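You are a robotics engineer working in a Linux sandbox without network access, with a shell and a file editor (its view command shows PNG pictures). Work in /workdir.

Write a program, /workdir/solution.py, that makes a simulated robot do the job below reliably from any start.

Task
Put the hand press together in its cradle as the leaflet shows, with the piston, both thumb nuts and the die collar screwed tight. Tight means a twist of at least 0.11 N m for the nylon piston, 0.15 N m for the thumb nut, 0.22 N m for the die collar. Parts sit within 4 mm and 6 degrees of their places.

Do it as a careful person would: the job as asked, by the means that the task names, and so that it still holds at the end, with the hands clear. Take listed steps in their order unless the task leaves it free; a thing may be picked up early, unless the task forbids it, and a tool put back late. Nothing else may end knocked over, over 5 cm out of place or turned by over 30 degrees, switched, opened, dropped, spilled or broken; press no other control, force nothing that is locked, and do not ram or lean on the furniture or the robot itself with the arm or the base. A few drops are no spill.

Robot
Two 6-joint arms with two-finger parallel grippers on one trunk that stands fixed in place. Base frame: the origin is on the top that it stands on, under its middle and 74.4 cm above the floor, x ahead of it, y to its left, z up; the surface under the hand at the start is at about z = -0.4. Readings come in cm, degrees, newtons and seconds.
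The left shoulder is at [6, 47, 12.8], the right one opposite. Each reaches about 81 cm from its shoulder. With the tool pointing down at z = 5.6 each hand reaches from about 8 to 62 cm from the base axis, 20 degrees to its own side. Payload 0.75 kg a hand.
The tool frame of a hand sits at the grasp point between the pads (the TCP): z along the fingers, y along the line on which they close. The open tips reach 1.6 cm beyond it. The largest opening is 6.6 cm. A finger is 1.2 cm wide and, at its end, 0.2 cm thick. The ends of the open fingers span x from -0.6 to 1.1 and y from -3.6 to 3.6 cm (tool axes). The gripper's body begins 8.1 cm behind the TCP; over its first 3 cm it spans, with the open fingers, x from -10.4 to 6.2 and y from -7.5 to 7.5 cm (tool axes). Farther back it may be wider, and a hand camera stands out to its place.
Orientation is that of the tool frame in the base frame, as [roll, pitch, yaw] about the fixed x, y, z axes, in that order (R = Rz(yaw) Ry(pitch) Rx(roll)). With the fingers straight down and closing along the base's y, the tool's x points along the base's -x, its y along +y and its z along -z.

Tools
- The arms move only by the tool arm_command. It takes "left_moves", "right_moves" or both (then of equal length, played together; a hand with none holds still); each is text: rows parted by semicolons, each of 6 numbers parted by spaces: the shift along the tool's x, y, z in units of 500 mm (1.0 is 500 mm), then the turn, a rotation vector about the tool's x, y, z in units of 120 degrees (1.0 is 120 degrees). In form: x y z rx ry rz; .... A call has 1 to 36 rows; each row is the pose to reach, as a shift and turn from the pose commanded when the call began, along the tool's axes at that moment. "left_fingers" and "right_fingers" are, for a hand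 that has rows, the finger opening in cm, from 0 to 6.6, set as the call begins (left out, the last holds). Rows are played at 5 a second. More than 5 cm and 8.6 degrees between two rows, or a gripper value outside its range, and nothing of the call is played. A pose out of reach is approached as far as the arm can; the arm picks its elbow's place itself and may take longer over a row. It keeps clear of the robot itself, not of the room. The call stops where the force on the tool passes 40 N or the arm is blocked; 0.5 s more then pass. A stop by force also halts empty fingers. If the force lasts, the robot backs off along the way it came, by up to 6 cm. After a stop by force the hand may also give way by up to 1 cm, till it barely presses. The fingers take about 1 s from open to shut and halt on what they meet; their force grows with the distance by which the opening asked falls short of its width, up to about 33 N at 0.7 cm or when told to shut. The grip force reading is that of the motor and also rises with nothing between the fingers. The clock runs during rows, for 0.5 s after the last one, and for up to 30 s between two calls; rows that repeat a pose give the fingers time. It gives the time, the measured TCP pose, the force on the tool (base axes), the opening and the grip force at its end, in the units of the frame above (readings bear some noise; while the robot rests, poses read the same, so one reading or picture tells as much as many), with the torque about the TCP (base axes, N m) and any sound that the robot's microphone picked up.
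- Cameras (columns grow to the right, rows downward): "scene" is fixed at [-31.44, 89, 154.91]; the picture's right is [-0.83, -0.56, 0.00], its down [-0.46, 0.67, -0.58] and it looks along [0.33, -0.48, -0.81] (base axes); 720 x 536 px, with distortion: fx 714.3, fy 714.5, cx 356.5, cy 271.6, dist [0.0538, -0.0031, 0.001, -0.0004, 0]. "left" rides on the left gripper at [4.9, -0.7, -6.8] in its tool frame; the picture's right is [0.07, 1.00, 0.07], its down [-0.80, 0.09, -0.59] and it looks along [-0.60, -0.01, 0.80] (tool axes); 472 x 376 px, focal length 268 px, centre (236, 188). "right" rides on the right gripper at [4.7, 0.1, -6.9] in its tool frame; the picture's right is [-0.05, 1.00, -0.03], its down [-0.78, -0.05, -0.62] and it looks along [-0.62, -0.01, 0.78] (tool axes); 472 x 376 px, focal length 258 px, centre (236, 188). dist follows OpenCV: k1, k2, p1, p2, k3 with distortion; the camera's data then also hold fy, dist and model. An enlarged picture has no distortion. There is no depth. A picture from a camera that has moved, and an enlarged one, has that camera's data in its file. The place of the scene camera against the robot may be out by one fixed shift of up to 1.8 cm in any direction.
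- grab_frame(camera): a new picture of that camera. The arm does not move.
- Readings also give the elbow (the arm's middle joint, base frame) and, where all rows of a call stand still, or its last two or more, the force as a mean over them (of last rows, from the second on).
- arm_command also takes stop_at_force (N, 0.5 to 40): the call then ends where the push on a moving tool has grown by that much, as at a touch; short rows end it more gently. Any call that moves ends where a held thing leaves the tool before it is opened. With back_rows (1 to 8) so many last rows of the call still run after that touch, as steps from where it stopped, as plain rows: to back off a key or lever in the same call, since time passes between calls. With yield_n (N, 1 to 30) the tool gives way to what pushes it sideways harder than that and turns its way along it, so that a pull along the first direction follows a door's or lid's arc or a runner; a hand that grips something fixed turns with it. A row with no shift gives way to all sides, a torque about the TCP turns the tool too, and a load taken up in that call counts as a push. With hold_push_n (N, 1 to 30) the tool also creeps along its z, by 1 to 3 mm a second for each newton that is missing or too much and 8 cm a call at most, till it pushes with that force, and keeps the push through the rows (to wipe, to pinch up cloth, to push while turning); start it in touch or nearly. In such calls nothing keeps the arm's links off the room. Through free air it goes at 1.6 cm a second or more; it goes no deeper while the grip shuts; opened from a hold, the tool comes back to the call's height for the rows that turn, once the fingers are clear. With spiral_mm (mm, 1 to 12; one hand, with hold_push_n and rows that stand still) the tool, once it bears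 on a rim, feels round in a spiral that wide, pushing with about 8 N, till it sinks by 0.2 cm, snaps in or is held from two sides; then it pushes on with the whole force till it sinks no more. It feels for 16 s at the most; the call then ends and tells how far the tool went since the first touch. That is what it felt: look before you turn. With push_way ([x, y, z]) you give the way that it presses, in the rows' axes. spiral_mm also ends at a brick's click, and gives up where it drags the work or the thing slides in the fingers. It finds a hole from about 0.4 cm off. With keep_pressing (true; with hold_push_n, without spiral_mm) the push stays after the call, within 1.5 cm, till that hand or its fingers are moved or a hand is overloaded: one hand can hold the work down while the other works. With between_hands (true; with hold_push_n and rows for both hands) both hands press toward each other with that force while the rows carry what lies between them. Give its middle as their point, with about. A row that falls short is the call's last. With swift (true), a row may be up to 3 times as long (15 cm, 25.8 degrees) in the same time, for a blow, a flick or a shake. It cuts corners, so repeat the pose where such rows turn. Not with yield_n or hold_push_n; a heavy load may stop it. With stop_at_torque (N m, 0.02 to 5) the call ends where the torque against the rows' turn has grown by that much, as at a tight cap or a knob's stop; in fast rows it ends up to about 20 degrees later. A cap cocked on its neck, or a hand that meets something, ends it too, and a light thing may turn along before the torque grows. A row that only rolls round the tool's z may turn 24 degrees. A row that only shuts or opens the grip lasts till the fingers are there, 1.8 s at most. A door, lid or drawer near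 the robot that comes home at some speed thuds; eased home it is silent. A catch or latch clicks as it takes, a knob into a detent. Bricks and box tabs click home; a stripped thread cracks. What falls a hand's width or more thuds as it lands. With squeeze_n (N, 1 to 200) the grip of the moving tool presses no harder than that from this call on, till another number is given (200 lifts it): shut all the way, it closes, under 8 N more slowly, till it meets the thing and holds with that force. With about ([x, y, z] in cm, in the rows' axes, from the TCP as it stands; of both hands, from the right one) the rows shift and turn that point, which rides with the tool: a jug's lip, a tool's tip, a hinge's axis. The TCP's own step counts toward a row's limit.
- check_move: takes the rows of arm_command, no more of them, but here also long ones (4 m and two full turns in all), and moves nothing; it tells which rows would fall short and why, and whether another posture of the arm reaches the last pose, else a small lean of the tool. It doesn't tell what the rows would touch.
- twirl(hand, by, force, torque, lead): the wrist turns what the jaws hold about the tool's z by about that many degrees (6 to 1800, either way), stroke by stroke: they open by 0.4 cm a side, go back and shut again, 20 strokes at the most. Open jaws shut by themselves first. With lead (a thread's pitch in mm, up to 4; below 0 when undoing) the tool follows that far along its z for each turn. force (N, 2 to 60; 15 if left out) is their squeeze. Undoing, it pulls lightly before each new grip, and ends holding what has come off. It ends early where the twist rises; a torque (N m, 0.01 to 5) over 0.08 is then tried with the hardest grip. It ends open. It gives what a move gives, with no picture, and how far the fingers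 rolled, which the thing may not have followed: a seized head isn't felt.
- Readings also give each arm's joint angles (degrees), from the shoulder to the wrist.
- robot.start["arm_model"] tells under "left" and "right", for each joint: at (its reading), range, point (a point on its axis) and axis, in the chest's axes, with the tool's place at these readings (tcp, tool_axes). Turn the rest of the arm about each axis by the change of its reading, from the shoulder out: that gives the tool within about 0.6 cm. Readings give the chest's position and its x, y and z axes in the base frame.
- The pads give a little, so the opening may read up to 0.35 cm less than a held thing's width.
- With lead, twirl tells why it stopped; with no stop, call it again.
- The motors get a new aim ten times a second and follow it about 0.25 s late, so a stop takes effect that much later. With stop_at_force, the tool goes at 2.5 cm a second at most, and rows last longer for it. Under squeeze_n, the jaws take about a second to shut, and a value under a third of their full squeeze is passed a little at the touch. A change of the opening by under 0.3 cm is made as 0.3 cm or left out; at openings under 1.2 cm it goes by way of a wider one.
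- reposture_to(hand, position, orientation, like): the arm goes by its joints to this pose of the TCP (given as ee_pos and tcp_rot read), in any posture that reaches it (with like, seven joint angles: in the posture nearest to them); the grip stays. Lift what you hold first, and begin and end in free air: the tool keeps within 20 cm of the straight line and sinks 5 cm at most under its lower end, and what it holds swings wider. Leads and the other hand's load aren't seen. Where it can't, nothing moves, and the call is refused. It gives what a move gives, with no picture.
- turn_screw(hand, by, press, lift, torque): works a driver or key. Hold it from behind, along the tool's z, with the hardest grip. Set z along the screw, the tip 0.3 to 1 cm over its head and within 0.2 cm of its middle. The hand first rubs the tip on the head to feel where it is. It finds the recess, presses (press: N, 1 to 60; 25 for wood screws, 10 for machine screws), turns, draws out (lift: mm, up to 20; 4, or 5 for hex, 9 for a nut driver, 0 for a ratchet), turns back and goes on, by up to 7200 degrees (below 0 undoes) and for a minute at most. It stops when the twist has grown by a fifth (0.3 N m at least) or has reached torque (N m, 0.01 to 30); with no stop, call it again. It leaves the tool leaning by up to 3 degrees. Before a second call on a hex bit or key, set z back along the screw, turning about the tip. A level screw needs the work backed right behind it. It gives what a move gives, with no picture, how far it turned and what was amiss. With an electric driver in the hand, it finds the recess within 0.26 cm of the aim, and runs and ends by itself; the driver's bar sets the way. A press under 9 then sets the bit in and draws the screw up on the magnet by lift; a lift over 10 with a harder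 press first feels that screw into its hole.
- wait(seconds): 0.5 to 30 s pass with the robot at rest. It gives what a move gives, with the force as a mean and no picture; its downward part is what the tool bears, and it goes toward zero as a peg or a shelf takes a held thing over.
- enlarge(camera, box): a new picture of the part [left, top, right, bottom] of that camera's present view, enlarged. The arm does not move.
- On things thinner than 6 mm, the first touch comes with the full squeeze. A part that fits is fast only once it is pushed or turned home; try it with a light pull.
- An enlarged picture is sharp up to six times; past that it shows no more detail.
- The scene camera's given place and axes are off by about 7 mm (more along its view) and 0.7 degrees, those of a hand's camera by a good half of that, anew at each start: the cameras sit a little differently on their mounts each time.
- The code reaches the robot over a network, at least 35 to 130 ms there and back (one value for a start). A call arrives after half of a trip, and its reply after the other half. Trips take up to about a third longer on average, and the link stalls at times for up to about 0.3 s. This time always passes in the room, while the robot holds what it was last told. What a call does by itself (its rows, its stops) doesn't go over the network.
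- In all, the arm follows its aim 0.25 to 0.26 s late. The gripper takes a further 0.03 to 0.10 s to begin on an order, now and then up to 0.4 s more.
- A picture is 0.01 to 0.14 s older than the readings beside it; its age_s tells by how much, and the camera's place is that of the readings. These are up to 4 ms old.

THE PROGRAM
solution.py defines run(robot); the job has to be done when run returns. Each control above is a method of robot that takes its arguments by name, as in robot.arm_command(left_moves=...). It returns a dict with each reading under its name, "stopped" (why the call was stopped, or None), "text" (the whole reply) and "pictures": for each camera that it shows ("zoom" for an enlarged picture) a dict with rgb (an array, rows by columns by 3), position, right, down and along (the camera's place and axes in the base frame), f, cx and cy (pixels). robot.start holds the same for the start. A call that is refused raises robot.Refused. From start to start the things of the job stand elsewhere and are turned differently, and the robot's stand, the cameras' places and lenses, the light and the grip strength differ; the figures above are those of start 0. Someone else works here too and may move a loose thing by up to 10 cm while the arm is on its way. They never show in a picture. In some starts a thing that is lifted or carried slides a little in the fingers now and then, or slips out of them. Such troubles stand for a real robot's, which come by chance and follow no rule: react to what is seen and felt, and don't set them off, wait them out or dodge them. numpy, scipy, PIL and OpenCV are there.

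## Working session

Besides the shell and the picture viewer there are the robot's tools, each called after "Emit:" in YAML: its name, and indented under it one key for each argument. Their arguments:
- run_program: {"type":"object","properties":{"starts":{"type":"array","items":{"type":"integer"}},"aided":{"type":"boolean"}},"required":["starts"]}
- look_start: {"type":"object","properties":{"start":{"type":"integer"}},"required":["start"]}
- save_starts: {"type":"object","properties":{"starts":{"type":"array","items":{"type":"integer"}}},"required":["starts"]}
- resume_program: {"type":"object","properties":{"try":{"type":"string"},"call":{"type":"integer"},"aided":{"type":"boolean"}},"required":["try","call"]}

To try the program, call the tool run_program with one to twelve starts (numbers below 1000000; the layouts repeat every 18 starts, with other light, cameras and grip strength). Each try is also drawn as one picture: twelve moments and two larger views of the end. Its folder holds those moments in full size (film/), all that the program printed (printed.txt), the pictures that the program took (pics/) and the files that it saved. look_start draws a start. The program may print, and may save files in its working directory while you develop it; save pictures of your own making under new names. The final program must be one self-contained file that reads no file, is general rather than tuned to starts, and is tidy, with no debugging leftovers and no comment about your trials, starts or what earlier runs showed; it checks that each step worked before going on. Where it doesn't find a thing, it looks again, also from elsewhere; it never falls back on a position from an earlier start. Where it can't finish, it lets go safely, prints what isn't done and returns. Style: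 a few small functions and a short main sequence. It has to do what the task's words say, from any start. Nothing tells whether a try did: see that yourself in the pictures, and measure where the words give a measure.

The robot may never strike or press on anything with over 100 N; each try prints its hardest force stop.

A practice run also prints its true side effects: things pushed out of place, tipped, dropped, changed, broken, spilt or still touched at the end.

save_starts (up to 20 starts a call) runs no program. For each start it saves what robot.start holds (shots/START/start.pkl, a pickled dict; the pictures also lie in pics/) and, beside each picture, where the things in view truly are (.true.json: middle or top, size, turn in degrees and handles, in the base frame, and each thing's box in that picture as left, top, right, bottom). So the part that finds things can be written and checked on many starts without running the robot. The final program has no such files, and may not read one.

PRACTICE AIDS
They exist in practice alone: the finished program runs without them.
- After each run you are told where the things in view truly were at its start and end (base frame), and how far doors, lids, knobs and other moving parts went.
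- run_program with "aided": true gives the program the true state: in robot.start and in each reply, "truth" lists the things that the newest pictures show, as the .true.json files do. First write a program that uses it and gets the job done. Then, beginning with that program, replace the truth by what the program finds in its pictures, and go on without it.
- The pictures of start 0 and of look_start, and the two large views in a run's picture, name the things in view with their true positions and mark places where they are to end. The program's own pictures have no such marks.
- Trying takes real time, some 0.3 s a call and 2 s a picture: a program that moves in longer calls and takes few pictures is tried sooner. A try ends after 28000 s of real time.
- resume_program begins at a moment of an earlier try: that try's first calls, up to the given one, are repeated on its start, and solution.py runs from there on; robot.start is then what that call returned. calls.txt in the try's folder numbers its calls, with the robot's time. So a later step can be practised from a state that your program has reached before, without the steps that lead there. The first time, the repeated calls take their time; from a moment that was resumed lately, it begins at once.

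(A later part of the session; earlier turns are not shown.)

```bash
cd /workdir && cat src/60_moving.py src/65_looking.py src/70_planning.py
```

```text
# ---------------------------------------------------------------- moving about

class Bench:
    """The two arms, the height of the bench top and what stands on it. `press` lists what is put together so far."""

    def __init__(self, robot):
        self.arms = [Arm(robot, "right"), Arm(robot, "left")]
        self.active = None
        self.table = 0.0
        self.fixtures, self.parts, self.press = [], [], []
        self.grips_tried = []

    @property
    def cradle(self):
        return self.press[0]

    def nearest_arms(self, thing):
        return sorted(self.arms, key=lambda arm: norm(thing.middle - arm.pivots[0]))

    def on_press(self, thing):
        return thing in self.press or (abs(self.cradle.inner(thing.middle) - 10 * UP) < (7, 2, 5.8)).all()

    def distances(self, points, ignored=None):
        """How far each point is from the nearest thing, up to 6 cm. Tall things get a wider berth."""
        least = np.full(len(points), 6.0)
        for thing in self.fixtures + self.parts:
            inner = thing.inner(points)
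            near = (abs(inner - thing.shape.middle) < thing.shape.half + 6).all(1)
            if thing is not ignored and near.any():
                berth = 1.5 if thing.shape.half[2] > 10 else 0
                least[near] = np.minimum(least[near], thing.shape.distance(inner[near]) * thing.size - berth)
        return least

    def room(self, arm, *poses):
        """The least clearance of the hand and its load at these tool poses."""
        body = hand_points(WIDE)
        if arm.load:
            body = np.vstack([hand_points(arm.opening), apply(arm.held, arm.load.shape.points[::4] * arm.load.size)])
        points = np.vstack([apply(T, body) for T in poses])
        return min(self.distances(points, arm.load).min(), points[:, 2].min() - self.table)


def withdraw(bench, arm):
    """Straight up, till the hand and its load are clear."""
    for _ in range(3):
        poses = [raised(arm.tool, height) for height in range(13)]
        if bench.room(arm, poses[0]) > 1.5:
            return
        room = [min(bench.room(arm, T), 2) if arm.solve(T, spare=3) is not None else -9 for T in poses]
        arm.move(poses[np.argmax(np.round(room, 1))], pace=0.8)


def lifted(arm, T, height, aside):
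    """The pose at this height or above, drawn toward the middle of the arm's range till it is in reach."""
    inward = unit(np.r_[(28, 25 * arm.sign) - T[:2, 3], 0])
    poses = (moved(T, UP * max(0, height - T[2, 3]) + pull * inward) for pull in range(aside, 25, 2))
    return next((U for U in poses if arm.solve(U, spare=4) is not None), None)


def crossing(bench, arm, target):
    """The two ends of the lowest clear way from above the tool to above the target, if there is one."""
    need, ways = min(2.5, bench.room(arm, arm.tool, target) - 0.3), []
    for aside, height in itertools.product((0, 6, 12), (0, 9, 13, 17, 21, 25, 30)):
        A, B = (lifted(arm, T, height, aside) for T in (arm.tool, target))
        if A is not None and B is not None:
            across = arm.route(*(arm.solve(T, spare=0) + arm.errors[:6] for T in (A, B)))
            ways.append((bench.room(arm, *line(arm.tool, A, 2), *across, *line(B, target, 2)), A, B))
            if ways[-1][0] >= need:
                return A, B
    room, A, B = max(ways, key=lambda way: way[0], default=(-9, None, None))
    return (A, B) if room >= need - 1 else None


def park(bench, arm):
    go(bench, arm, pose((24, 44 * arm.sign, 26), DOWN))
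    bench.active = None


def go(bench, arm, target):
    """Through free air to a tool pose, once the other arm is out of the way. An empty hand opens wide."""
    if bench.active not in (None, arm):
        park(bench, bench.active)
    bench.active = arm
    withdraw(bench, arm)
    way = crossing(bench, arm, target)
    if not way:
        raise Trouble(f"the {arm.side} arm has no clear way")
    A, B = way
    if gap(arm.tool, A) > 0.5:
        arm.move(A)
    joints = arm.solve(B, spare=0)
    if abs(joints - arm.joints)[:5].max() < 3 and arm.opening > WIDE - 0.3:
        arm.roll(-arm.sign * joints[5] - arm.wrist)
    else:
        arm.travel(joints, None if arm.load else WIDE)
    if gap(arm.tool, target) > 1:
        arm.move(target)


# ---------------------------------------------------------------- looking

# Tool poses over an arm's own side of the bench: x, y and z, then yaw, roll and pitch.
LOOKOUTS = [(24, 45, 25, 30, 0, 12), (33, 45, 19, 60, 12, 0), (42, 46, 24, -20, -12, 5), (40, 42, 20, 45, 0, -12),
            (27, 40, 18, -60, 0, -12), (22, 36, 27, 0, 15, 15), (38, 32, 18, -10, -15, -10), (30, 28, 26, -75, 0, 10),
            (19, 24, 20, 10, -15, 0), (33, 16, 24, 50, 12, 8), (27, 10, 18, -80, 15, -10), (18, 8, 24, -10, 0, 12),
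            (26, 0, 19, 30, -12, 0), (33, 6, 20, -35, 10, -15), (30, 20, 22, 100, 0, 0)]
WHOLE_BENCH = (0, -72), (74, 72)
SMALL_PARTS = ("barrel", "piston", "collar", "nut", "nut", "die")
GLIMPSED = 0.28


def scan(bench, near=None):
    """Wide views of the whole bench, or the few that best show one place."""
    stands = [(arm, pose((x, arm.sign * y, z), rz(arm.sign * yaw) @ rx(arm.sign * roll) @ ry(pitch) @ DOWN))
              for arm in bench.arms for x, y, z, yaw, roll, pitch in LOOKOUTS]
    stands = [(arm, T) for arm, T in stands if arm.solve(T, spare=3) is not None and bench.room(arm, T) > 2]
    if near is not None:
        order = np.argsort([norm(apply(T, (-8, 0, T[2, 3])) - near) for _, T in stands])
        stands = [stands[k] for k in sorted(order[:7])]
    views = []
    for arm, T in stands:
        go(bench, arm, T)
        views.append(arm.wide_view())
    return views


def survey(bench):
    """Calibrates the arms and finds everything on the bench."""
    for arm in bench.arms[::-1]:
        park(bench, arm)
    views = scan(bench)
    table = bench.table = calibrate(bench.arms, views)
    chart = Map(views, *WHOLE_BENCH, 0.45)
    parts = [search("cradle", None, [table], chart, [])]
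    size = parts[0].size
    for name in ("dark bar", "pale bar"):
        parts.append(search(name, size, [table, table + 2], chart, parts))
    dark, pale = parts[1].pose, parts[2].pose
    along = dark[:3, 0] + pale[:3, 0] * np.sign(dark[:3, 0] @ pale[:3, 0])
    fixtures = [Thing("robot", pose(UP * table), 1),
                Thing("rack", pose(np.r_[(dark + pale)[:2, 3] / 2, table], rz(heading(along))), 1)]
    for name in ("leaflet", "board"):
        fixtures.append(search(name, size if name == "board" else 1, [table], chart, parts + fixtures[1:]))
    chart = Map(views, fixtures[-1].middle[:2] - 27, fixtures[-1].middle[:2] + 27, 0.15)
    for name in SMALL_PARTS:
        parts.append(search(name, size, [table, table + 0.8], chart, parts + fixtures[::2]))
    bench.fixtures, bench.parts, bench.press = fixtures, parts, parts[:1]


def viewpoints(bench, arm, thing):
    """Up to three tool poses from which the hand's camera sees the thing from different sides."""
    top, way_round = thing.outer(thing.shape.corners)[:, 2].max(), np.copysign(1, arm.wrist)
    over = np.r_[thing.middle[:2], max(top + 4, thing.middle[2] + 0.75 * thing.radius)]
    for turns in ((-120, -90, -150, -60, -35), (0, 15, -15), (120, 90, 150, 60, 35)):
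        for back, rise, turn in itertools.product((0, 4, 8, 12), (0, 3, 6), turns):
            T = pose(over + UP * rise, rz(arm.bearing(over) + way_round * turn) @ DOWN) @ pose((back, 0, 0))
            if arm.solve(T) is not None and bench.room(arm, T) > 2 and crossing(bench, arm, T):
                yield T
                break


def measured(bench, thing, views, any_way_up=False):
    """The thing fitted to close views. A loose part may lie in another way than it seemed to."""
    others = [other for other in bench.parts
              if other is not thing and norm(other.middle - thing.middle) < other.radius + thing.radius + 3]
    lean = 1 if thing in bench.press else 8
    terms = views, [0.5, 0.5, 0.3, lean, lean, lean, 0.001], [0.8, 0.5, 0.3, 0.2, 0.15, 0.15]
    best = fit(thing, *terms, others)
    if best.match < 0.55 and thing not in bench.press[1:]:
        shifts = [0.8 * rz(angle)[:, 0] for angle in range(0, 360, 45)] + [0.8 * UP, -0.8 * UP]
        best = improved(best, [moved(thing.pose, shift) for shift in shifts], 0.05, *terms, others=others)
    if any_way_up and (best.match < 0.6 or tilt(best.pose) > 5 and thing.name != "piston"):
        guesses = guesses_for(thing.name, thing.size, [thing.bottom])
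        best = improved(best, [moved(g.pose, best.middle * (1, 1, 0)) for g in guesses], 0.03, *terms, others=others)
    return best


def update(bench, thing, T):
    """Takes note of a thing's pose. The cradle takes along what stands in it."""
    change = T @ inv(thing.pose)
    for part in list(filter(bench.on_press, bench.parts)) if thing is bench.cradle else [thing]:
        part.pose = change @ part.pose


def glimpse(bench, arm, thing, leeway):
    """Checks from where the hand is that a thing is still in its place, and returns it as seen."""
    seen = measured(bench, thing, [arm.view_of(thing)])
    if seen.match < GLIMPSED or norm((seen.middle - thing.middle)[:2]) > leeway:
        raise Trouble(f"the {thing.name} has moved")
    return seen


def seek(bench, thing, everywhere):
    """Searches for a thing around the place where it was last seen, or over the whole bench."""
    known, floors = bench.fixtures[::2], [bench.table]
    if thing not in bench.press:
        known += [other for other in bench.parts if other is not thing and other.name in SMALL_PARTS]
        floors = bench.table + np.array([0, 0.8, 2, 2.74 * thing.size])
    views = scan(bench, None if everywhere else thing.middle)
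    reach = 16 + thing.radius
    corners = WHOLE_BENCH if everywhere else (thing.middle[:2] - reach, thing.middle[:2] + reach)
    chart = Map(views, *corners, 0.15 if thing.name in SMALL_PARTS else 0.45)
    seen = search(thing.name, thing.size, floors, chart, known)
    if not thing.doubts(seen):
        update(bench, thing, seen.pose)


def find(bench, arm, wanted):
    """Measures a thing from close by, after the cradle if it stands in that.

    If one of them has gone it is searched for, or no longer counts as fitted, and the caller has to plan anew.
    """
    views = {thing: [] for thing in (bench.cradle if bench.on_press(wanted) else wanted, wanted)}
    for T in viewpoints(bench, arm, wanted):
        go(bench, arm, T)
        for thing in views:
            views[thing].append(arm.view_of(thing))
    for thing in views:
        seen = measured(bench, thing, views[thing], thing.name in SMALL_PARTS and not bench.on_press(thing))
        fitted = thing in bench.press[1:]
        if thing.doubts(seen) or fitted and norm(seen.middle - thing.middle) > 0.6:
            if not fitted:
                seek(bench, thing, everywhere=thing.misses % 2 == 1)
            elif thing is bench.press[-1]:
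                bench.press.pop()
            thing.misses += 1
            raise Trouble(f"the {thing.name} was not where it was expected")
        thing.misses = 0
        update(bench, thing, seen.pose)


# ---------------------------------------------------------------- choosing grips and places

# The width between the fingers, the place of the grip on the part, and how far beyond the TCP it lies.
GRIPS = {"pale bar": (2.2, (8.7, 0, 0.62), 1.1), "dark bar": (2.2, (8.7, 0, 0.62), 1.1),
         "piston": (2.18, (0, 0, 5), 0.6), "barrel": (2.9, (0, 0, 4.8), 0.3), "nut": (2.14, (0, 0, 0.95), 1.1),
         "die": (2.84, (0, 0, 0.7), 1.2), "collar": (3.84, (0, 0, 0.85), 1.0)}
PAD_X = 0.33
HOVER = 2.5


def width(part):
    return GRIPS[part.name][0] * part.size


def grips(part, leans=(0,), shifts=(0,)):
    """Tool poses in the part's frame. Some of them have the fingers level, however the part lies."""
    _, place, depth = GRIPS[part.name]
    spins = (0, 180) if place[0] else heading(part.pose[2]) + np.arange(0, 360, 30)
    return [pose(turn=rz(spin)) @ pose((place + UP * shift) * part.size, ry(lean) @ rx(180)) @ pose((-PAD_X, 0, -depth))
            for lean in leans for spin in spins for shift in shifts]


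def ranked(options, cost):
    """The options that can be done, the easiest first."""
    costs = [cost(option) for option in options]
    return [options[k] for k in np.argsort(costs) if costs[k] < np.inf]


def cramp(tool, room):
    """A cost for the clearances of the hand's points; infinite where it would hit something or lie too flat."""
    room = room - (np.arange(len(room)) < len(PALM))
    if room.min() < -0.15 or tool[2, 2] > -0.35:
        return np.inf
    return (np.minimum(room - 0.8, 0) ** 2).sum() + 2 * (1 + tool[2, 2]) + (180 - tilt(tool)) / 30


def strain(bench, arm, part, T, grip, rise=HOVER + 2):
    """How awkward it is to come down with this grip to the part at the pose T."""
    tool = T @ grip
    joints = arm.solve(tool) if tool[2, 2] < 0 else None
    if joints is None or arm.solve(raised(tool, rise), spare=5) is None:
        return np.inf
    points, floor = apply(tool, hand_points(width(part) + 1)), min(bench.table, part.at(T).bottom)
    room = np.minimum.reduce([bench.distances(points + UP * h, part) for h in (0, 2)] + [points[:, 2] - floor])
    posture = 30 * max(0, arm.stretch(raised(tool, rise)) - 0.86) + abs(joints[3]) / 100 + abs(joints[5]) / 300
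    return cramp(tool, room) + posture + 2 * sum(gap(tool, tried) < 1 for tried in bench.grips_tried)


def seat_strain(bench, arm, step, seat, grip):
    return strain(bench, arm, step.part, raised(seat, step.rest), grip, step.entry - step.rest + HOVER)


def builder_for(bench, step):
    """The arm that is to bring the part to its seat. Passing the part over is worth it for an easier reach."""
    def cost(arm):
        easiest = min(seat_strain(bench, arm, step, seat, grip) for seat in step.seats()[:2] for grip in grips(step.part))
        return easiest + 1.5 * bench.nearest_arms(step.part).index(arm)

    arms = ranked(bench.arms, cost)
    if not arms:
        raise Trouble(f"neither arm reaches the seat of the {step.part.name}")
    return arms[0]


def mounting_grip(bench, arm, step, T):
    """The easiest grip with which the arm takes the part from the pose T to its seat, if there is one."""
    for grip in ranked(grips(step.part.at(T)), lambda grip: strain(bench, arm, step.part, T, grip)):
        if any(seat_strain(bench, arm, step, seat, grip) < np.inf for seat in step.seats()) and arm.allows(T @ grip):
            return grip
    return None


def resting_poses(bench, part, grip):
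    """How this grip can leave the part on the bench: upright, nearly so or on its side. Pairs of cost and pose."""
    poses = [resting(part.name, part.size, rot(unit(grip[:3, 1] * (1, 1, 0)) * angle), bench.table).pose
             for angle in (0, -14, 14, -90, 90)]
    hand = hand_points(width(part))
    options = [(tilt(T) / 2 + cramp(T @ grip, apply(T @ grip, hand)[:, 2] - bench.table), T) for T in poses]
    return ranked(options, lambda option: option[0])


def staging_grips(bench, arm, part, T):
    """The grips with which the arm can take the part from the pose T and set it down again, the best first."""
    def cost(grip):
        taking = strain(bench, arm, part, T, grip) if abs((T @ grip)[2, 1]) < 0.3 else np.inf
        rests = resting_poses(bench, part, grip) if taking < np.inf else []
        return taking + rests[0][0] if rests else np.inf

    leans = [0] + [side * lean for lean in (20, 35, 45, 55, 65, 90, 125, 135, 145) for side in (1, -1)]
    shifts = (0, -1.2, -2.4) if part.name == "piston" else (0,)
    options = ranked(grips(part.at(T), leans if part.name in SMALL_PARTS else [0], shifts), cost)
    return (grip for grip in options if arm.allows(T @ grip))


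def free_place(bench, arm, taker, part, grip, suits):
    """A pose for the part on the bare bench that the arm reaches with this grip and that suits the next taker."""
    spots = np.mgrid[12:48:3, -42:43:3, 0:1].reshape(3, -1).T
    room = bench.distances(spots + UP * bench.table, part)
    used = sum(norm((spots - tried[:3, 3])[:, :2], axis=1) < 5 for tried in bench.grips_tried)
    for _, rest in resting_poses(bench, part, grip):
        stretch = sum(np.maximum(abs(norm(spots - a.pivots[0], axis=1) - 33) - 10, 0) ** 2
                      for a in (arm, taker if tilt(rest) < 45 else arm))
        order = np.argsort(norm(spots - part.middle, axis=1) / 20 + stretch / 40 + used - room)
        for spot, yaw in itertools.product(spots[order[room[order] > 3]][:40], (0, 30, -30, 60, -60, 90, -90, 130, -130)):
            T = pose(spot, rz(arm.bearing(spot) + yaw + 90 - heading((rest @ grip)[:3, 1]))) @ rest
            if (bench.distances(apply(T, part.shape.points[::4] * part.size), part).min() > 2.5
                    and strain(bench, arm, part, T, grip, rise=8) < np.inf and arm.allows(T @ grip) and suits(T)):
                return T
    return None
```

```bash
cd /workdir && cat src/75_handling.py src/80_assembly.py
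```

```text
# ---------------------------------------------------------------- handling

def check_load(arm):
    """Measures how the part sits in the hand, and returns by how much that has changed, mainly sideways."""
    part = arm.load
    if arm.opening < 0.5:
        raise Trouble(f"the {part.name} is not in the {arm.side} hand")
    pad = arm.tool @ pose((PAD_X, 0, GRIPS[part.name][2]))
    terms = [arm.view_of(part)], [0.15, 0.05, 0.1, 0.7, 4, 1, 0.001], [0.6, 0.4, 0.2, 0.15, 0.15]
    seen = fit(part, *terms, frame=pad)
    if seen.match < (0.55 if part.name in ROUND else 0.8):
        slips = [pose(turn=ry(side * angle)) for side in (1, -1) for angle in (2, 4, 8, 13, 20, 30)]
        slips += [pose(0.6 * ry(angle)[:, 0]) for angle in range(0, 360, 45)]
        seen = improved(seen, [pad @ slip @ inv(pad) @ part.pose for slip in slips], 0.08, *terms, frame=pad)
    change = norm((seen.pose - part.pose)[:3, 3] * (1, 1, 0.15))
    part.pose, part.match, arm.held = seen.pose, seen.match, inv(arm.tool) @ seen.pose
    return change


def sink(arm, depth, force=9):
    """Slowly straight down, by this much or till the tool is held up. Tells whether it got there."""
    goal, lag = arm.tool[2, 3] - depth, 0
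    while (left := arm.tool[2, 3] - goal) > 0.05:
        before, step = arm.tool, np.clip(left, 0.15, 0.4 if arm.push < 7 else 0.2)
        arm.follow(line(before, raised(before, -step), 0.21))
        short = step - before[2, 3] + arm.tool[2, 3]
        lag += short
        if arm.push > (force if short > step / 2 else 34) or lag > 1 + force / 5:
            return False
    return True


def relax(arm):
    """Takes the pressure off a tool that is held up, without lifting it."""
    for _ in range(15):
        if arm.push > 4:
            arm.move(raised(arm.tool, 0.1 + arm.push / 50), pace=0.2)


def stir(arm):
    """A small spiral, out and back in, which lets a hole find the rim under it."""
    arm.follow([moved(arm.tool, 0.4 * np.sin(np.pi * k / 32) * rz(45 * k)[:, 0]) for k in range(33)])


def home_in(arm, target, tip, tolerance=0.05):
    """Comes down to a tool pose, again and again with a corrected aim, till this point of the tool is in place."""
    start = moved(target, 2 * UP + unit(np.cross(UP, target[:3, 3] - arm.pivots[0])))
    run_up = line(target, start, 0.6)[1:] + line(start, raised(target, 1.6), 0.3) + line(raised(target, 1.6), target, 0.2)
    arm.move(raised(target, 0.6), pace=0.4)
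    arm.move(raised(arm.tool, (target - arm.tool)[2, 3]), pace=0.2)
    miss = turn = np.zeros(3)
    for attempt in range(10):
        arm.follow([moved(target, 0.75 * miss, turn / 2, apply(target, tip))] + run_up)
        miss, turn = apply(arm.tool, tip) - apply(target, tip), rotvec(arm.tool @ inv(target))
        if max(norm(miss[:2]), abs(miss[2]) / 5, abs(turn[2]) / 10) < tolerance * (1 + attempt / 10):
            return


def take_hold(bench, arm, part, grip, squeeze):
    tool, pad = part.pose @ grip, (PAD_X, 0, GRIPS[part.name][2])
    bench.grips_tried.append(tool)
    go(bench, arm, raised(tool, HOVER + 2))
    arm.grip(width(part) + 1)
    home_in(arm, raised(tool, HOVER + 0.3), pad, 0.13)
    glimpse(bench, arm, part, 0.4)
    sink(arm, (apply(arm.tool, pad) - apply(tool, pad))[2])
    miss = apply(arm.tool, pad) - apply(tool, pad)
    if norm(miss[:2]) > 0.45 or miss[2] > 0.25:
        raise Trouble(f"the fingers did not get round the {part.name}")
    relax(arm)
    arm.grip(0, squeeze)
    arm.load, arm.held = part, inv(arm.tool) @ part.pose
    arm.held[1, 3] -= (arm.held @ grip)[1, 3]


def pick(bench, arm, part, grip):
    take_hold(bench, arm, part, grip, squeeze=200)
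    withdraw(bench, arm)
    check_load(arm)


def release(bench, arm):
    relax(arm)
    part, arm.load = arm.load, None
    arm.grip(max(arm.opening, width(part)) + 0.8)
    withdraw(bench, arm)


def set_down(bench, arm, taker, suits):
    """Leaves the part in the hand on the bare bench."""
    def hover(T):
        return raised(T @ inv(arm.held), HOVER + 0.5)

    part = arm.load
    withdraw(bench, arm)
    place = free_place(bench, arm, taker, part, inv(arm.held), lambda T: suits(T) and crossing(bench, arm, hover(T)))
    if place is None:
        raise Trouble(f"there is no place for the {part.name}")
    go(bench, arm, hover(place))
    check_load(arm)
    arm.move(raised(place @ inv(arm.held), 1), pace=0.4)
    sink(arm, part.pose[2, 3] - place[2, 3] + 0.6)
    release(bench, arm)
    if tilt(place) < 45:
        upright = resting(part.name, part.size, rz(heading(part.pose[:3, 0])), bench.table).pose
        part.pose = moved(upright, part.middle * (1, 1, 0))


def lower(bench, arm, step, aside):
    """Tries to bring the part in the hand down onto its seat, and tells whether it went on."""
    seats = ranked(step.seats(), lambda seat: seat_strain(bench, arm, step, seat, inv(arm.held)))
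    if not seats or abs(arm.opening - width(step.part)) > 0.55:
        raise Trouble(f"the {step.part.name} sits too awkwardly in the hand")
    aim = moved(seats[0], np.r_[aside, step.entry + 0.4])
    go(bench, arm, raised(aim @ inv(arm.held), HOVER - 0.4))
    check_load(arm)
    glimpse(bench, arm, bench.cradle, 1)
    home_in(arm, aim @ inv(arm.held), arm.held[:3, 3])
    if check_load(arm) > 0.1:
        return False
    for height in sorted({max(step.entry - 1.5, step.rest), step.rest}, reverse=True):
        for stirs_left in (2, 1, 0):
            if sink(arm, step.height() - height + 0.15) or step.height() < height + 0.25 or not stirs_left:
                break
            stir(arm)
        check_load(arm)
        if step.height() > height + 0.35:
            return False
    return True


def skew(bench, part):
    """The turn that would bring a part level and into line with the cradle."""
    yaw = heading(part.pose[:3, 0])
    return rotvec(rz(yaw + wrapped(heading(bench.cradle.pose[:3, 0]) - yaw, 180)) @ part.pose[:3, :3].T)


def square_up(bench, arm):
    """Turns the part in the hand about its own axis into line with the cradle, and levels it."""
    for _ in range(3):
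        check_load(arm)
        turn, axis = skew(bench, arm.load), arm.load.pose[:3, 3]
        rise = np.cross(np.radians(turn), arm.tool[:3, 3] - axis)[2]
        if abs(turn[2]) < 0.6 and abs(rise) < 0.25:
            return
        arm.settle(moved(arm.tool, UP * rise, UP * turn, axis), 0.06 + arm.load.radius / 200)


def straighten(bench, arm, part, tolerance):
    """Brings the barrel, or the bar on it, into line, so that the bar will pass the studs and the cradle's posts."""
    for _ in range(3):
        options = ranked(grips(part), lambda grip: strain(bench, arm, part, part.pose, grip))
        if abs(skew(bench, part)[2]) < tolerance or not options:
            return
        take_hold(bench, arm, part, options[0], squeeze=6)
        try:
            square_up(bench, arm)
        finally:
            release(bench, arm)
        find(bench, arm, part)


def mount(bench, arm, step):
    part = step.part
    for aside in ((0, 0), (0, 0), (0.13, 0), (-0.13, 0), (0, 0.13), (0, -0.13)):
        if lower(bench, arm, step, aside):
            if step.push_fit:
                arm.grip(0, squeeze=4)
                stir(arm)
            if step.push_fit or part.name == "barrel":
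                relax(arm)
                square_up(bench, arm)
            release(bench, arm)
            part.pose = min((raised(seat, step.rest) for seat in step.seats()), key=lambda T: gap(T, part.pose))
            return
    raise Trouble(f"the {part.name} does not go on")


def press_home(bench, arm, step):
    """Pushes the bar down with a fingertip on either side of the barrel."""
    bar = step.part
    straighten(bench, arm, bar, 1.3)
    yaw = arm.bearing(bar.middle) + wrapped(heading(bar.pose[:3, 1]) - arm.bearing(bar.middle), 180)
    tool = pose(bar.outer((0, 0, BAR)), rz(yaw) @ DOWN) @ pose((-PAD_X, 0, -2))
    go(bench, arm, raised(tool, 2))
    home_in(arm, tool, (PAD_X, 0, 1.6), 0.08)
    sink(arm, step.height() + 0.8, force=34)
    relax(arm)
    bar.pose = raised(bar.pose, np.clip((arm.tool - tool)[2, 3] + 0.4, -step.height(), 0))


def tighten(arm, enough):
    """Turns on in small steps with the hardest grip till the twist is enough, and returns the most that it felt."""
    def twist():
        arm.roll(2.9)
        return arm.twist

    idle = np.mean([twist() for _ in range(4)])
    arm.grip(0)
    twists, most = [twist() for _ in range(2)], 0
    while len(twists) < 11 and most < enough:
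        twists.append(twist())
        most = max(most, np.median(twists[-3:]) - idle)
    return most


def follow_thread(bench, arm, step, height):
    """Notes where the part stands between the open fingers, since the press may shift under the strokes."""
    part, place = step.part, GRIPS[step.part.name][1]
    part.pose = raised(step.seats()[0], max(height, 0))
    shift = glimpse(bench, arm, part, 0.7).outer(place) - part.outer(place)
    update(bench, bench.cradle, moved(bench.cradle.pose, shift * (1, 1, 0)))
    if norm(apply(inv(arm.tool), part.outer(place))[:2]) > 0.6:
        raise Trouble(f"the {part.name} is not between the fingers")
    return part.outer(place)


def screw(bench, arm, step):
    """Runs the part down its thread stroke by stroke till it resists, then tightens it."""
    part, (_, place, depth) = step.part, GRIPS[step.part.name]
    height, clear, centre = step.height(), width(part) + 0.8, part.outer(place)
    first, last, depth = -155, 155, depth - 0.5
    if step.aside:
        # Beside the barrel, the fingers have room only while the gap between them faces it.
        first, last = wrapped(arm.bearing(centre) - heading(step.base.middle - centre), 180) + np.array([-35, 35])
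        depth += 0.45
    tool = pose(centre + UP * depth, rz(arm.bearing(centre) - first) @ DOWN)
    go(bench, arm, raised(tool, 5.5))
    arm.grip(clear)
    home_in(arm, raised(tool, 3.8), UP, 0.12)
    sink(arm, arm.tool[2, 3] - tool[2, 3])
    step.engaged, resisted, twists = True, False, [0, 0]
    while height > -0.5 and len(twists) < 14:
        tool[:3, 3] = follow_thread(bench, arm, step, height) + UP * depth
        arm.roll(first - arm.wrist)
        arm.nudge(moved(tool, turn=UP * rotvec(arm.tool @ inv(tool))[2]))
        try:
            if resisted:
                twists.append(tighten(arm, step.torque + 0.04))
                if twists[-1] > step.torque + 0.04 or min(twists[-3:]) > step.torque:
                    return
            arm.grip(0, squeeze=180 * step.torque)
            resisted = arm.roll(last - arm.wrist, pace=10, stop_at_torque=0.06 + 0.45 * step.torque)
        finally:
            arm.grip(clear)
        height -= step.pitch * (arm.wrist - first) / 360
    raise Trouble(f"the {part.name} does not come tight")


# ---------------------------------------------------------------- the job

ATTEMPTS = 15


class Step:
    """A part and its seat on a base: `level` above the cradle's foot, and `aside` from the base's axis.

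    Coming down, the part first touches at the height `entry` above its seat and stops by itself at `rest`.
    """

    def __init__(self, cradle, part, base, level, entry, rest=0.0, aside=0.0, pitch=0.0, torque=0.0, push_fit=False):
        self.cradle, self.part, self.base, self.level, self.aside = cradle, part, base, level, aside
        self.entry, self.rest = entry * part.size, rest * part.size
        self.pitch, self.torque, self.push_fit = pitch, torque, push_fit
        self.engaged, self.attempts = False, 0

    def seats(self):
        """The seated pose, in each of the turns that come to the same."""
        level = self.cradle.outer(UP * self.level)
        mouth = self.base.outer((self.aside, 0, self.base.inner(level + UP * self.entry)[2]))
        turns = range(0, 360, 30 if self.part.name in ROUND else 180)
        return [pose(np.r_[mouth[:2], level[2]], rz(heading(self.cradle.pose[:3, 0]) + turn)) for turn in turns]

    def height(self):
        return self.part.pose[2, 3] - self.seats()[0][2, 3]

    def within(self, height):
        """Whether the part sits squarely over its seat, no higher than this."""
        T, turnable = inv(self.seats()[0]) @ self.part.pose, self.part.name in ROUND
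        in_line = turnable or abs(wrapped(heading(T[:3, 0]), 180)) < 15
        level = tilt(T) < (8 if turnable or height > 1 else 3)
        return in_line and level and norm(T[:2, 3]) < (0.8 if self.engaged else 0.5) and -0.35 < T[2, 3] < height

    def begun(self):
        if self.engaged and norm((self.part.pose - self.seats()[0])[:2, 3]) < 1:
            return True
        return self.within(self.rest + 0.4 if self.pitch or self.push_fit else 0.25)


def leaflet_steps(bench):
    """The steps in the leaflet's order. The first nut is gone over again once the second has drawn the bar down."""
    cradle, dark, pale, barrel, piston, collar, *nuts, die = bench.parts
    first_nut, second_nut = (Step(cradle, nut, barrel, 8.28, entry=1.19, rest=0.58, aside=x, pitch=0.08, torque=0.15)
                             for nut, x in zip(nuts, (STUD_X, -STUD_X)))
    return [Step(cradle, pale, cradle, 4.12, entry=4.96),
            Step(cradle, piston, pale, 5.44, entry=1.22, rest=0.42, pitch=0.11, torque=0.11),
            Step(cradle, barrel, pale, 6.75, entry=5.27),
            Step(cradle, dark, barrel, 7.08, entry=5.88, rest=5.7, push_fit=True),
            first_nut, second_nut, first_nut,
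            Step(cradle, die, barrel, 12.48, entry=0.48, rest=0.2),
            Step(cradle, collar, die, 11.98, entry=1.9, rest=0.45, pitch=0.15, torque=0.22)]


def stage(bench, arm, builder, step):
    """Sets the part where the builder can take it or, failing that, where it can be stood up."""
    part = step.part

    def suits(T):
        if tilt(T) < 45:
            return all(mounting_grip(bench, builder, step, raised(T, height)) is not None for height in (4, 0))
        grip = next(staging_grips(bench, arm, part, T), None)
        return grip is not None and tilt(resting_poses(bench, part, grip)[0][1]) < 45

    find(bench, arm, part)
    for grip in itertools.islice(staging_grips(bench, arm, part, part.pose), 6):
        if free_place(bench, arm, builder, part, grip, suits) is not None:
            pick(bench, arm, part, grip)
            set_down(bench, arm, builder, suits)
            return
    raise Trouble(f"there is no way to take hold of the {part.name}")


def fetch(bench, step):
    """Brings the part to its seat or, where no one grip does that, to a better place on the bench."""
    part, builder = step.part, builder_for(bench, step)
    hides_base = bench.on_press(part) and step.base is not bench.cradle
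    if hides_base or mounting_grip(bench, builder, step, part.pose) is None:
        stage(bench, bench.nearest_arms(part)[0], builder, step)
        return
    find(bench, builder, step.base)
    if step.push_fit:
        straighten(bench, builder, step.base, 1)
    find(bench, builder, part)
    grip = mounting_grip(bench, builder, step, part.pose)
    if grip is not None:
        pick(bench, builder, part, grip)
        mount(bench, builder, step)


def finish(bench, step):
    """Presses or screws home a part that has been begun, and tells whether it is then seen in its seat."""
    arm = min(bench.arms, key=lambda arm: norm(step.part.middle - arm.pivots[0]) - 3 * (arm is bench.active))
    find(bench, arm, step.part)
    if not (step.pitch or step.push_fit):
        return step.within(0.25)
    for leeway in (0.15, 0.25, 0.33):
        if not step.begun():
            return False
        (screw if step.pitch else press_home)(bench, arm, step)
        find(bench, arm, step.part)
        if step.within(leeway):
            return True
    if step.push_fit and step.height() > step.rest - 0.5:
        fetch(bench, step)
    return False


def empty_hands(bench):
    """Sets down whatever a hand still holds."""
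    for arm in bench.arms:
        if arm.load:
            arm.grip(0)
            if arm.opening > 0.5:
                set_down(bench, arm, arm, lambda T: True)
            else:
                arm.load.pose[2, 3] = bench.table
                release(bench, arm)


def attempt(bench, step):
    empty_hands(bench)
    if not step.begun():
        fetch(bench, step)
    if step.begun() and finish(bench, step):
        bench.press.append(step.part)
        bench.grips_tried = []


def assemble(bench, troubles):
    """Works at the first step that is not done, till there is none or one has failed too often."""
    steps = leaflet_steps(bench)
    while len(bench.press) <= len(steps):
        step = steps[len(bench.press) - 1]
        step.attempts += 1
        if step.attempts > ATTEMPTS:
            raise Trouble(f"the {step.part.name} could not be fitted")
        try:
            attempt(bench, step)
        except troubles as trouble:
            print(f"{step.part.name}: {trouble}")


def run(robot):
    bench, troubles = Bench(robot), (Trouble, robot.Refused)
    try:
        survey(bench)
        assemble(bench, troubles)
        print("The press is put together.")
    except troubles as trouble:
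        left = [part.name for part in bench.parts if part not in bench.press]
        print(f"Stopped, as {trouble}. Not fitted: {', '.join(left) or 'all parts'}.")
    for tidy_up in (empty_hands, lambda bench: bench.active and park(bench, bench.active)):
        try:
            tidy_up(bench)
        except troubles as trouble:
            print(f"While clearing the hands: {trouble}.")
```

```bash
cd /workdir && cat dev/trace.py dev/fake.py dev/fakeall.sh mk.sh build.py ed.py dev/p.sh
```

```text
# ---- development tracing (appended to the build; not part of the final program)
import pickle as _pk, time as _time, os as _os, types as _types, traceback as _tb
np.set_printoptions(precision=2,suppress=True,linewidth=220)
_S=_types.SimpleNamespace(n=0,t=0,k=0,bench=None,truth=[],t0=_time.time(),robot=None)
def _v6(T): return np.r_[T[:3,3],rotvec(T)]
import builtins as _bi, fcntl as _fc, ctypes as _ct, gc as _gc
def _say(*a): _bi.print('%4d %5.0f'%(_S.n,_S.t),*a,flush=True,file=open('trace.txt','a'))
def print(*a): _bi.print(_S.n,*[str(x)[:130] for x in a]); _say('!!',*a)
def _lock():
    if not _S.lock: _S.lock=open('/tmp/lock%d'%(_os.getpid()%2),'w'); _fc.flock(_S.lock,_fc.LOCK_EX)
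def _unlock():
    _gc.collect(); _ct.CDLL('libc.so.6').malloc_trim(0)
    if _S.lock: _S.lock.close(); _S.lock=None
_S.lock=None; cv2.setNumThreads(1)
class _Proxy:
    def __init__(s,r,start=None): s._r=r; s.start=start or r.start; s.Refused=r.Refused
    def __getattr__(s,name):
        def call(**k):
            r=getattr(s._r,name)(**k); _S.n+=1; _S.t=r.get('t',_S.t)
            if r.get('truth'): _S.truth=r['truth']
            x=[l for l in r['text'].split('\n') if any(w in l.lower() for w in('sound','heard','short','reach','thud','crack','click'))]
            if name=='arm_command':
                side='left' if 'left_moves' in k else 'right'; rows=k[side+'_moves'].split(';')
                _dump('call',n=_S.n,t=_S.t,side=side,rows=len(rows),last=np.array(rows[-1].split(),float)*[50,50,50,120,120,120],opts={a:b for a,b in k.items() if 'moves' not in a},
                      where=[f.name for f in _tb.extract_stack()[:-2] if f.name not in('_','<lambda>')][-4:],reply={a:b for a,b in r.items() if a.startswith(side) or a=='stopped'})
            if x and name not in('enlarge','check_move'): _say('      TEXT',' | '.join(x)[:200])
            return r
        return call
_WORD={'pale bar':'pale','dark bar':'dark','barrel':'barrel','die':'steel','piston':'piston','nut':'nut','collar':'collar','cradle':'cradle'}
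def _true(th):
    ts=[t for t in _S.truth if _WORD.get(th.name,'?') in t['name']]
    if not ts: return ''
    t=min(ts,key=lambda t:norm(th.middle-t['centre'])); return 'true d%s tilt %s yaw %s'%(np.round(th.middle-t['centre'],1),t['tilt'],t['yaw'])
def _pack(v):
    return dict(side=v.arm.side,jpg=cv2.imencode('.jpg',v.rgb,[cv2.IMWRITE_JPEG_QUALITY,96,cv2.IMWRITE_JPEG_SAMPLING_FACTOR,cv2.IMWRITE_JPEG_SAMPLING_FACTOR_444])[1],**{k:getattr(v,k) for k in('joints','opening','read','lens')})
def _state():
    b=_S.bench; f=lambda L:[(t.name,t.pose.copy(),t.size,t.match) for t in L]
    return dict(n=_S.n,t=_S.t,errors=[a.errors for a in b.arms],table=b.table,fixtures=f(b.fixtures),parts=f(b.parts),press=[b.parts.index(p) for p in b.press],
                active=b.active and b.arms.index(b.active),loads=[(a.load and b.parts.index(a.load),a.held) for a in b.arms],truth=_S.truth)
_LOG=[0,0]
def _dump(kind,**d):
    blob=_pk.dumps(dict(kind=kind,**d)); _LOG[1]+=len(blob)
    if _LOG[1]>30e6: _LOG[:]=_LOG[0]+1,len(blob)
    open('log%d.pkl'%_LOG[0],'ab').write(blob)
def _wrap(name):
    def deco(f):
        old=globals()[name]; globals()[name]=lambda *a,**k:f(old,*a,**k)
    return deco
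_view_of=Arm.view_of
def _vo(arm,th): _S.view=_view_of(arm,th); return _S.view
Arm.view_of=_vo
@_wrap('scan')
def _(old,b,*a):
    _S.bench=b; v=old(b,*a); _dump('scan',views=[_pack(x) for x in v],state=_state()); _say('scan',len(v)); _unlock(); _lock(); return v
@_wrap('survey')
def _(old,b):
    _S.bench=b
    if _RESUME:
        st=_RESUME; _S.n=st['n']; b.table=st['table']; b.fixtures,b.parts=([Thing(*a) for a in st[k]] for k in('fixtures','parts')); b.press=[b.parts[k] for k in st['press']]
        b.active=None if st['active'] is None else b.arms[st['active']]
        for a,e,(l,h) in zip(b.arms,st['errors'],st['loads']): a.errors=e; a.take(_S.now); a.load=None if l is None else b.parts[l]; a.held=h
        return
    old(b); _unlock(); _say('survey table %.2f size %.3f real %.0f'%(b.table,b.parts[0].size,_time.time()-_S.t0),' | '.join('%s %.2f (%.0f,%.0f) t%.0f'%(t.name[:4],t.match,*t.middle[:2],tilt(t.pose)) for t in b.parts+b.fixtures[2:]))
@_wrap('measured')
def _(old,b,th,views,*a):
    st=_state(); r=old(b,th,views,*a); _dump('measured',views=[_pack(x) for x in views],state=st,index=b.parts.index(th),result=(r.pose,r.match))
    _S.seen=r
    if _S.quiet: return r
    _say('   see',b.active.side[0],th.name,len(views),'m%.2f'%r.match,'at',r.middle,'moved',r.middle-th.middle,'tilt %.1f'%tilt(r.pose),_true(r)); return r
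@_wrap('check_load')
def _(old,*a):
    arm=a[-1]; st=_state(); h=arm.held; r=old(*a); _dump('load',views=[_pack(_S.view)],state=st,index=_S.bench.parts.index(arm.load),result=(arm.load.pose,arm.load.match))
    _say('   hand',arm.load.name,'m%.2f'%arm.load.match,'open %.2f'%(arm.opening-width(arm.load)),'shift',apply(arm.held,arm.load.shape.middle)-apply(h,arm.load.shape.middle),'turn',np.round(rotvec(arm.held@inv(h)),1),_true(arm.load)); return r
@_wrap('home_in')
def _(old,arm,T,tip,*a):
    n=_S.n; r=old(arm,T,tip,*a); _say('   home',_S.n-n-2,apply(arm.tool,tip)-apply(T,tip),np.round(rotvec(arm.tool@inv(T)),1),'elbow %.0f'%arm.joints[2]); return r
@_wrap('sink')
def _(old,arm,d,*a,**k):
    T=arm.tool; r=old(arm,d,*a,**k); _say('   sink %.2f'%d,r,arm.tool[:3,3]-T[:3,3],'push %.0f'%arm.push); return r
@_wrap('pick')
def _(old,b,arm,part,G):
    _say(' pick',arm.side,part.name,'lean %.0f'%(180-tilt(G)),'strain %.1f'%strain(b,arm,part,part.pose,G)); return old(b,arm,part,G)
@_wrap('set_down')
def _(old,b,arm,*a):
    p=arm.load; old(b,arm,*a); _say(' set down',p.name,p.middle)
@_wrap('lower')
def _(old,b,arm,step,*a):
    r=old(b,arm,step,*a); _say(' lower',step.part.name,r,'height %.2f'%step.height()); return r
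@_wrap('tighten')
def _(old,arm,need):
    tw=[]; roll=arm.roll
    def r(*a,**k): roll(*a,**k); tw.append(arm.twist)
    arm.roll=r
    try: res=old(arm,need)
    finally: del arm.roll
    _say(' tighten %.2f'%res,np.array(tw)); return res
@_wrap('finish')
def _(old,b,step):
    r=old(b,step); T=inv(step.seats()[0])@step.part.pose; _say(' finish',step.part.name,r,T[:3,3],'tilt %.1f yaw %.1f'%(tilt(T),wrapped(heading(T[:3,0]),180))); return r
for _n in('screw','press_home'):
    @_wrap(_n)
    def _(old,b,arm,step):
        T=inv(step.seats()[0])@step.part.pose; _say(' begun',step.part.name,T[:3,3],'tilt %.1f yaw %.1f'%(tilt(T),wrapped(heading(T[:3,0]),180))); return old(b,arm,step)
@_wrap('empty_hands')
def _(old,b):
    _dump('state',state=_state()); _say('attempt'); _S.tries+=1
    if _S.tries>_TRIES: raise SystemError('dev abort')
    return old(b)
@_wrap('seek')
def _(old,b,th,*a):
    old(b,th,*a); _unlock(); _say(' seek',th.name,th.middle,'tilt %.0f'%tilt(th.pose),'m%.2f'%_S.found.match,_S.found.middle,_true(th))
@_wrap('search')
def _(old,*a):
    _S.found=old(*a); return _S.found
@_wrap('stir')
def _(old,arm):
    T=arm.tool; old(arm); _say('   stir',arm.tool[:3,3]-T[:3,3],'push %.0f'%arm.push)
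@_wrap('follow_thread')
def _(old,b,arm,step,h):
    _S.quiet=True
    try: return old(b,arm,step,h)
    finally:
        _S.quiet=False; p=GRIPS[step.part.name][1]; _say('      stroke h%.2f m%.2f'%(h,_S.seen.match),_S.seen.outer(p),apply(inv(arm.tool),_S.seen.outer(p)),'w%.0f'%arm.wrist)
_S.quiet=False
@_wrap('attempt')
def _(old,b,step):
    if _S.step is not step:
        if _S.k>=_STEPS: raise SystemError('dev stop')
        _S.step=step; _S.tries=0; _S.k+=1; _say('=====',step.part.name,'real %.0f'%(_time.time()-_S.t0))
    return old(b,step)
_S.step=None
@_wrap('straighten')
def _(old,b,arm,p,t):
    y=skew(b,p)[2]; old(b,arm,p,t); _say(' straighten',p.name,'%.1f -> %.1f'%(y,skew(b,p)[2]))
@_wrap('shared_marks')
def _(old,v):
    r=old(v); _say('marks',len(r)); return r
def _events(folder):
    import glob
    for f in sorted(glob.glob(folder+'/log*.pkl')):
        with open(f,'rb') as h:
            while h.peek(1): yield _pk.load(h)
_run=run; _RESUME=None; _STEPS=99; _TRIES=6; _S.tries=0; _FROM=None
def run(robot):
    global _RESUME
    start=None
    if _FROM:
        ev=[e for e in _events('/workdir/runs/'+_FROM[0]) if e['kind'] in('start','state','measured')]; start=ev[0]['start']; _RESUME=[e['state'] for e in ev[1:] if e['state']['n']==_FROM[1]][0]
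        _S.now=robot.wait(seconds=.5); _RESUME['n']+=1
    p=_Proxy(robot,start); _dump('start',start=p.start)
    try: _run(p)
    except SystemError: print('DEV ABORT')
    except Exception: _tb.print_exc()
    import resource; print('end real %.0f cpu %.0f rss %.0f'%(_time.time()-_S.t0,_time.process_time(),resource.getrusage(0).ru_maxrss/1e3))
"""kinematic fake: tests the planner only"""
import sys,pickle,time,types; sys.path.insert(0,'/workdir/dev')
import sol; from sol import *
np.set_printoptions(precision=1,suppress=True,linewidth=200)
class Refused(Exception): pass
class Fake:
    Refused=Refused
    def __init__(s):
        s.start=pickle.load(open('/workdir/dev/cal/start108.pkl','rb')); s.t=0; s.calls=0
        s.k={a:Arm(s,a) for a in('left','right')}; s.open={'left':6.6,'right':6.6}
    def reply(s):
        r=dict(stopped=None,t=s.t)
        for a,k in s.k.items():
            T=k.chain(k.joints)[0]; q=np.zeros(7); q[JOINTS]=k.joints
            r.update({a+'_ee_pos':T[:3,3],a+'_tcp_rot':Rotation.from_matrix(T[:3,:3]).as_euler('xyz',degrees=True),a+'_joint angles':q,a+'_opening':s.open[a],a+'_ft_force':[0,0,0],a+'_torque':np.zeros(3)})
        return r
    def check_move(s,**o):
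        a='left' if 'left_moves' in o else 'right'; k=s.k[a]; v=np.array(o[a+'_moves'].split(),float); s.checks+=1
        P=apply(k.chain(k.joints)[0]@pose(v[:3]*50,rot(v[3:]*120)),hand_points(s.open[a]))
        return dict(text='no clear posture' if norm(P-k.pivots[0]*(1,1,0),axis=1).min()<12.2 else '')
    checks=0
    def arm_command(s,**o):
        a='left' if 'left_moves' in o else 'right'; k=s.k[a]; T0=k.chain(k.joints)[0]; prev=np.eye(4); rows=o[a+'_moves'].split(';'); s.calls+=1
        assert len(rows)<=36,len(rows)
        if a+'_fingers' in o: s.open[a]=o[a+'_fingers'] or s.width
        for row in rows:
            v=np.array(row.split(),float); S=pose(v[:3]*50,rot(v[3:]*120)); D=inv(prev)@S; prev=S; w=rotvec(D)
            assert norm(D[:3,3])<5 and norm(w)<(24 if norm(w[:2])<.01 else 8.6),(D[:3,3],w)
            target=T0@S; q=k.joints.copy()
            for _ in range(30):
                T,axes,piv=k.chain(q); miss=np.r_[target[:3,3]-T[:3,3],.3*rotvec(target@inv(T))]
                if norm(miss)<.002: break
                J=np.r_[np.radians(np.cross(axes,T[:3,3]-piv)).T,.3*axes.T]; st=np.linalg.solve(J.T@J+1e-4*np.eye(6),J.T@miss); q=np.clip(q+st*min(1,10/abs(st).max()),*k.limits.T)
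            if norm(miss)>.1: print('      SHORT',a,target[:3,3],miss,q)
            k.joints=q; s.t+=.2
        s.t+=.6
        return dict(s.reply(),stopped='torque grew' if 'stop_at_torque' in o else None)
def world(n):
    th=[Thing(*a) for a in pickle.load(open(f'/workdir/dev/cal/things{n}.pkl','rb'))]; x,z=pickle.load(open(f'/workdir/dev/cal/{n}.pkl','rb'))
    if n==116: th[-2].pose=moved(resting('die',th[0].size,rz(0)@ry(36),z).pose,[44.8,-14.1,0])
    return th,x,z
def play(n,change=None,verbose=False):
    th,x,z=world(n); rb=Fake(); log=[]
    if change: change(th,z)
    def survey(b):
        for a in b.arms: a.errors=x[a.side]; a.take(rb.reply()); park(b,a)
        b.table=z; b.parts=[t for t in th if t.name not in('board','leaflet')]; b.press=b.parts[:1]
        dark,pale=b.parts[1].pose,b.parts[2].pose; along=dark[:3,0]+pale[:3,0]*np.sign(dark[:3,0]@pale[:3,0])
        b.fixtures=[Thing("robot",pose(UP*z),1),Thing("rack",pose(np.r_[(dark+pale)[:2,3]/2,z],rz(heading(along))),1)]+[t for t in th if t.name in('board','leaflet')]
    def measured(b,t,views,*a):
        if len(views)<2 and sys._getframe(1).f_code.co_name!='glimpse': log.append(f'({len(views)} views of {t.name})')
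        if t.name=='die' and t.middle[2]>9: t.pose=raised(t.pose,-.1)
        return Thing(t.name,t.pose,t.size,1. if views else 0)
    def pick_(b,arm,part,G):
        rb.width=width(part); log.append('%s:%s'%(arm.side[0].upper(),part.name[:4])+('/%.0f'%(180-tilt(G)) if tilt(G)<179 else '')+(' s%.1f'%c if (c:=strain(b,arm,part,part.pose,G))>3 else '')); O['pick'](b,arm,part,G)
    def set_down_(b,arm,*a):
        p=arm.load; O['set_down'](b,arm,*a); p.pose=raised(p.pose,b.table-p.bottom); log.append('>(%.0f,%.0f)'%tuple(p.middle[:2])+('t%.0f'%tilt(p.pose) if tilt(p.pose)>5 else ''))
    def crossing_(b,arm,target):
        w=O['crossing'](b,arm,target)
        if not w or sys._getframe(1).f_code.co_name!='go': return w
        A,B=w; r=b.room(arm,*line(arm.tool,A,1),*arm.route(*(arm.solve(T,0)+arm.errors[:6] for T in(A,B))),*line(B,target,1))
        if r<.6: log.append('[room %.1f %s->%s]'%(r,arm.tool[:3,3],target[:3,3]))
        return A,B
    sol.survey=survey; sol.measured=measured; sol.check_load=lambda arm:0; sol.tighten=lambda a,n:1; Arm.view_of=lambda a,t:None; sol.pick=pick_; sol.set_down=set_down_; sol.crossing=crossing_
    sol.print=lambda *a:log.append('\n    !! '+' '.join(map(str,a))) if 'together' not in a[0] else log.append('OK')
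    t=time.time(); sol.run(rb); print(f'L{n%18} t{rb.t:.0f} c{rb.calls}+{rb.checks} cpu{time.time()-t:.0f}',' '.join(log),flush=True)
O={k:getattr(sol,k) for k in('pick','set_down','crossing')}
if __name__=='__main__':
    for n in map(int,sys.argv[1:]): play(108+n)
cd /workdir; python3 build.py; cd dev; export OMP_NUM_THREADS=1; (python3 fake.py 0 1 2 3 4 5 6 7 8 2>&1| uniq > /tmp/a.txt &  python3 fake.py 9 10 11 12 13 14 15 16 17 2>&1| uniq > /tmp/b.txt; wait); cat /tmp/a.txt /tmp/b.txt | cut -c1-600
#!/bin/bash
# ./mk.sh ['python lines']  -> solution.py = src + dev/trace.py + lines   (e.g. "_STEPS=2; _FROM=('031_start126',412)")
cd /workdir; (cat dev/trace.py; echo "$1") > /tmp/extra.py; python3 build.py /tmp/extra.py
import glob,sys
src=''.join(open(f).read() for f in sorted(glob.glob('/workdir/src/*.py')))
extra=open(sys.argv[1]).read() if len(sys.argv)>1 else ''
open('/workdir/dev/sol.py','w').write(src)
if len(sys.argv)>1 or 'def run(' in src: open('/workdir/solution.py','w').write(src.rstrip()+'\n'+('\n\n'+extra if extra else ''))
import glob
def sub(old,new,count=1):
    hits=[f for f in glob.glob('/workdir/src/*.py')+['/workdir/dev/trace.py','/workdir/dev/fake.py'] if old in open(f).read()]
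    assert len(hits)==1,(hits,old)
    s=open(hits[0]).read(); assert s.count(old)==count,(s.count(old),old)
    open(hits[0],'w').write(s.replace(old,new))
def redef(name,new,indent=''):
    """replace a whole def/class"""
    import re
    pat=re.compile(r'^%s(def|class) %s\b.*?(?=\n+^%s\S|\n+^\S|\n*\Z)'%(indent,name,indent),re.S|re.M)
    hits=[f for f in glob.glob('/workdir/src/*.py') if pat.search(open(f).read())]; assert len(hits)==1,(name,hits)
    s=open(hits[0]).read(); assert len(pat.findall(s))==1,name
    open(hits[0],'w').write(pat.sub(lambda m:new.strip('\n'),s))
#!/bin/bash
# p.sh run from to   (compact printed log by call number)
f=$(ls /workdir/runs/$1*/trace.txt 2>/dev/null || ls /workdir/runs/$1*/printed.txt)
awk -v a=${2:-0} -v b=${3:-99999} '{if($1+0>0)n=$1+0; if(n>=a&&n<=b)print}' $f | sed 's/ true d/ d/; s/  */ /g; s/\[ /[/g; s/ \]/]/g; s/-0\. /0 /g; s/\b0\././g; s/; the commanded pose.*//' | cut -c1-${W:-150}
```

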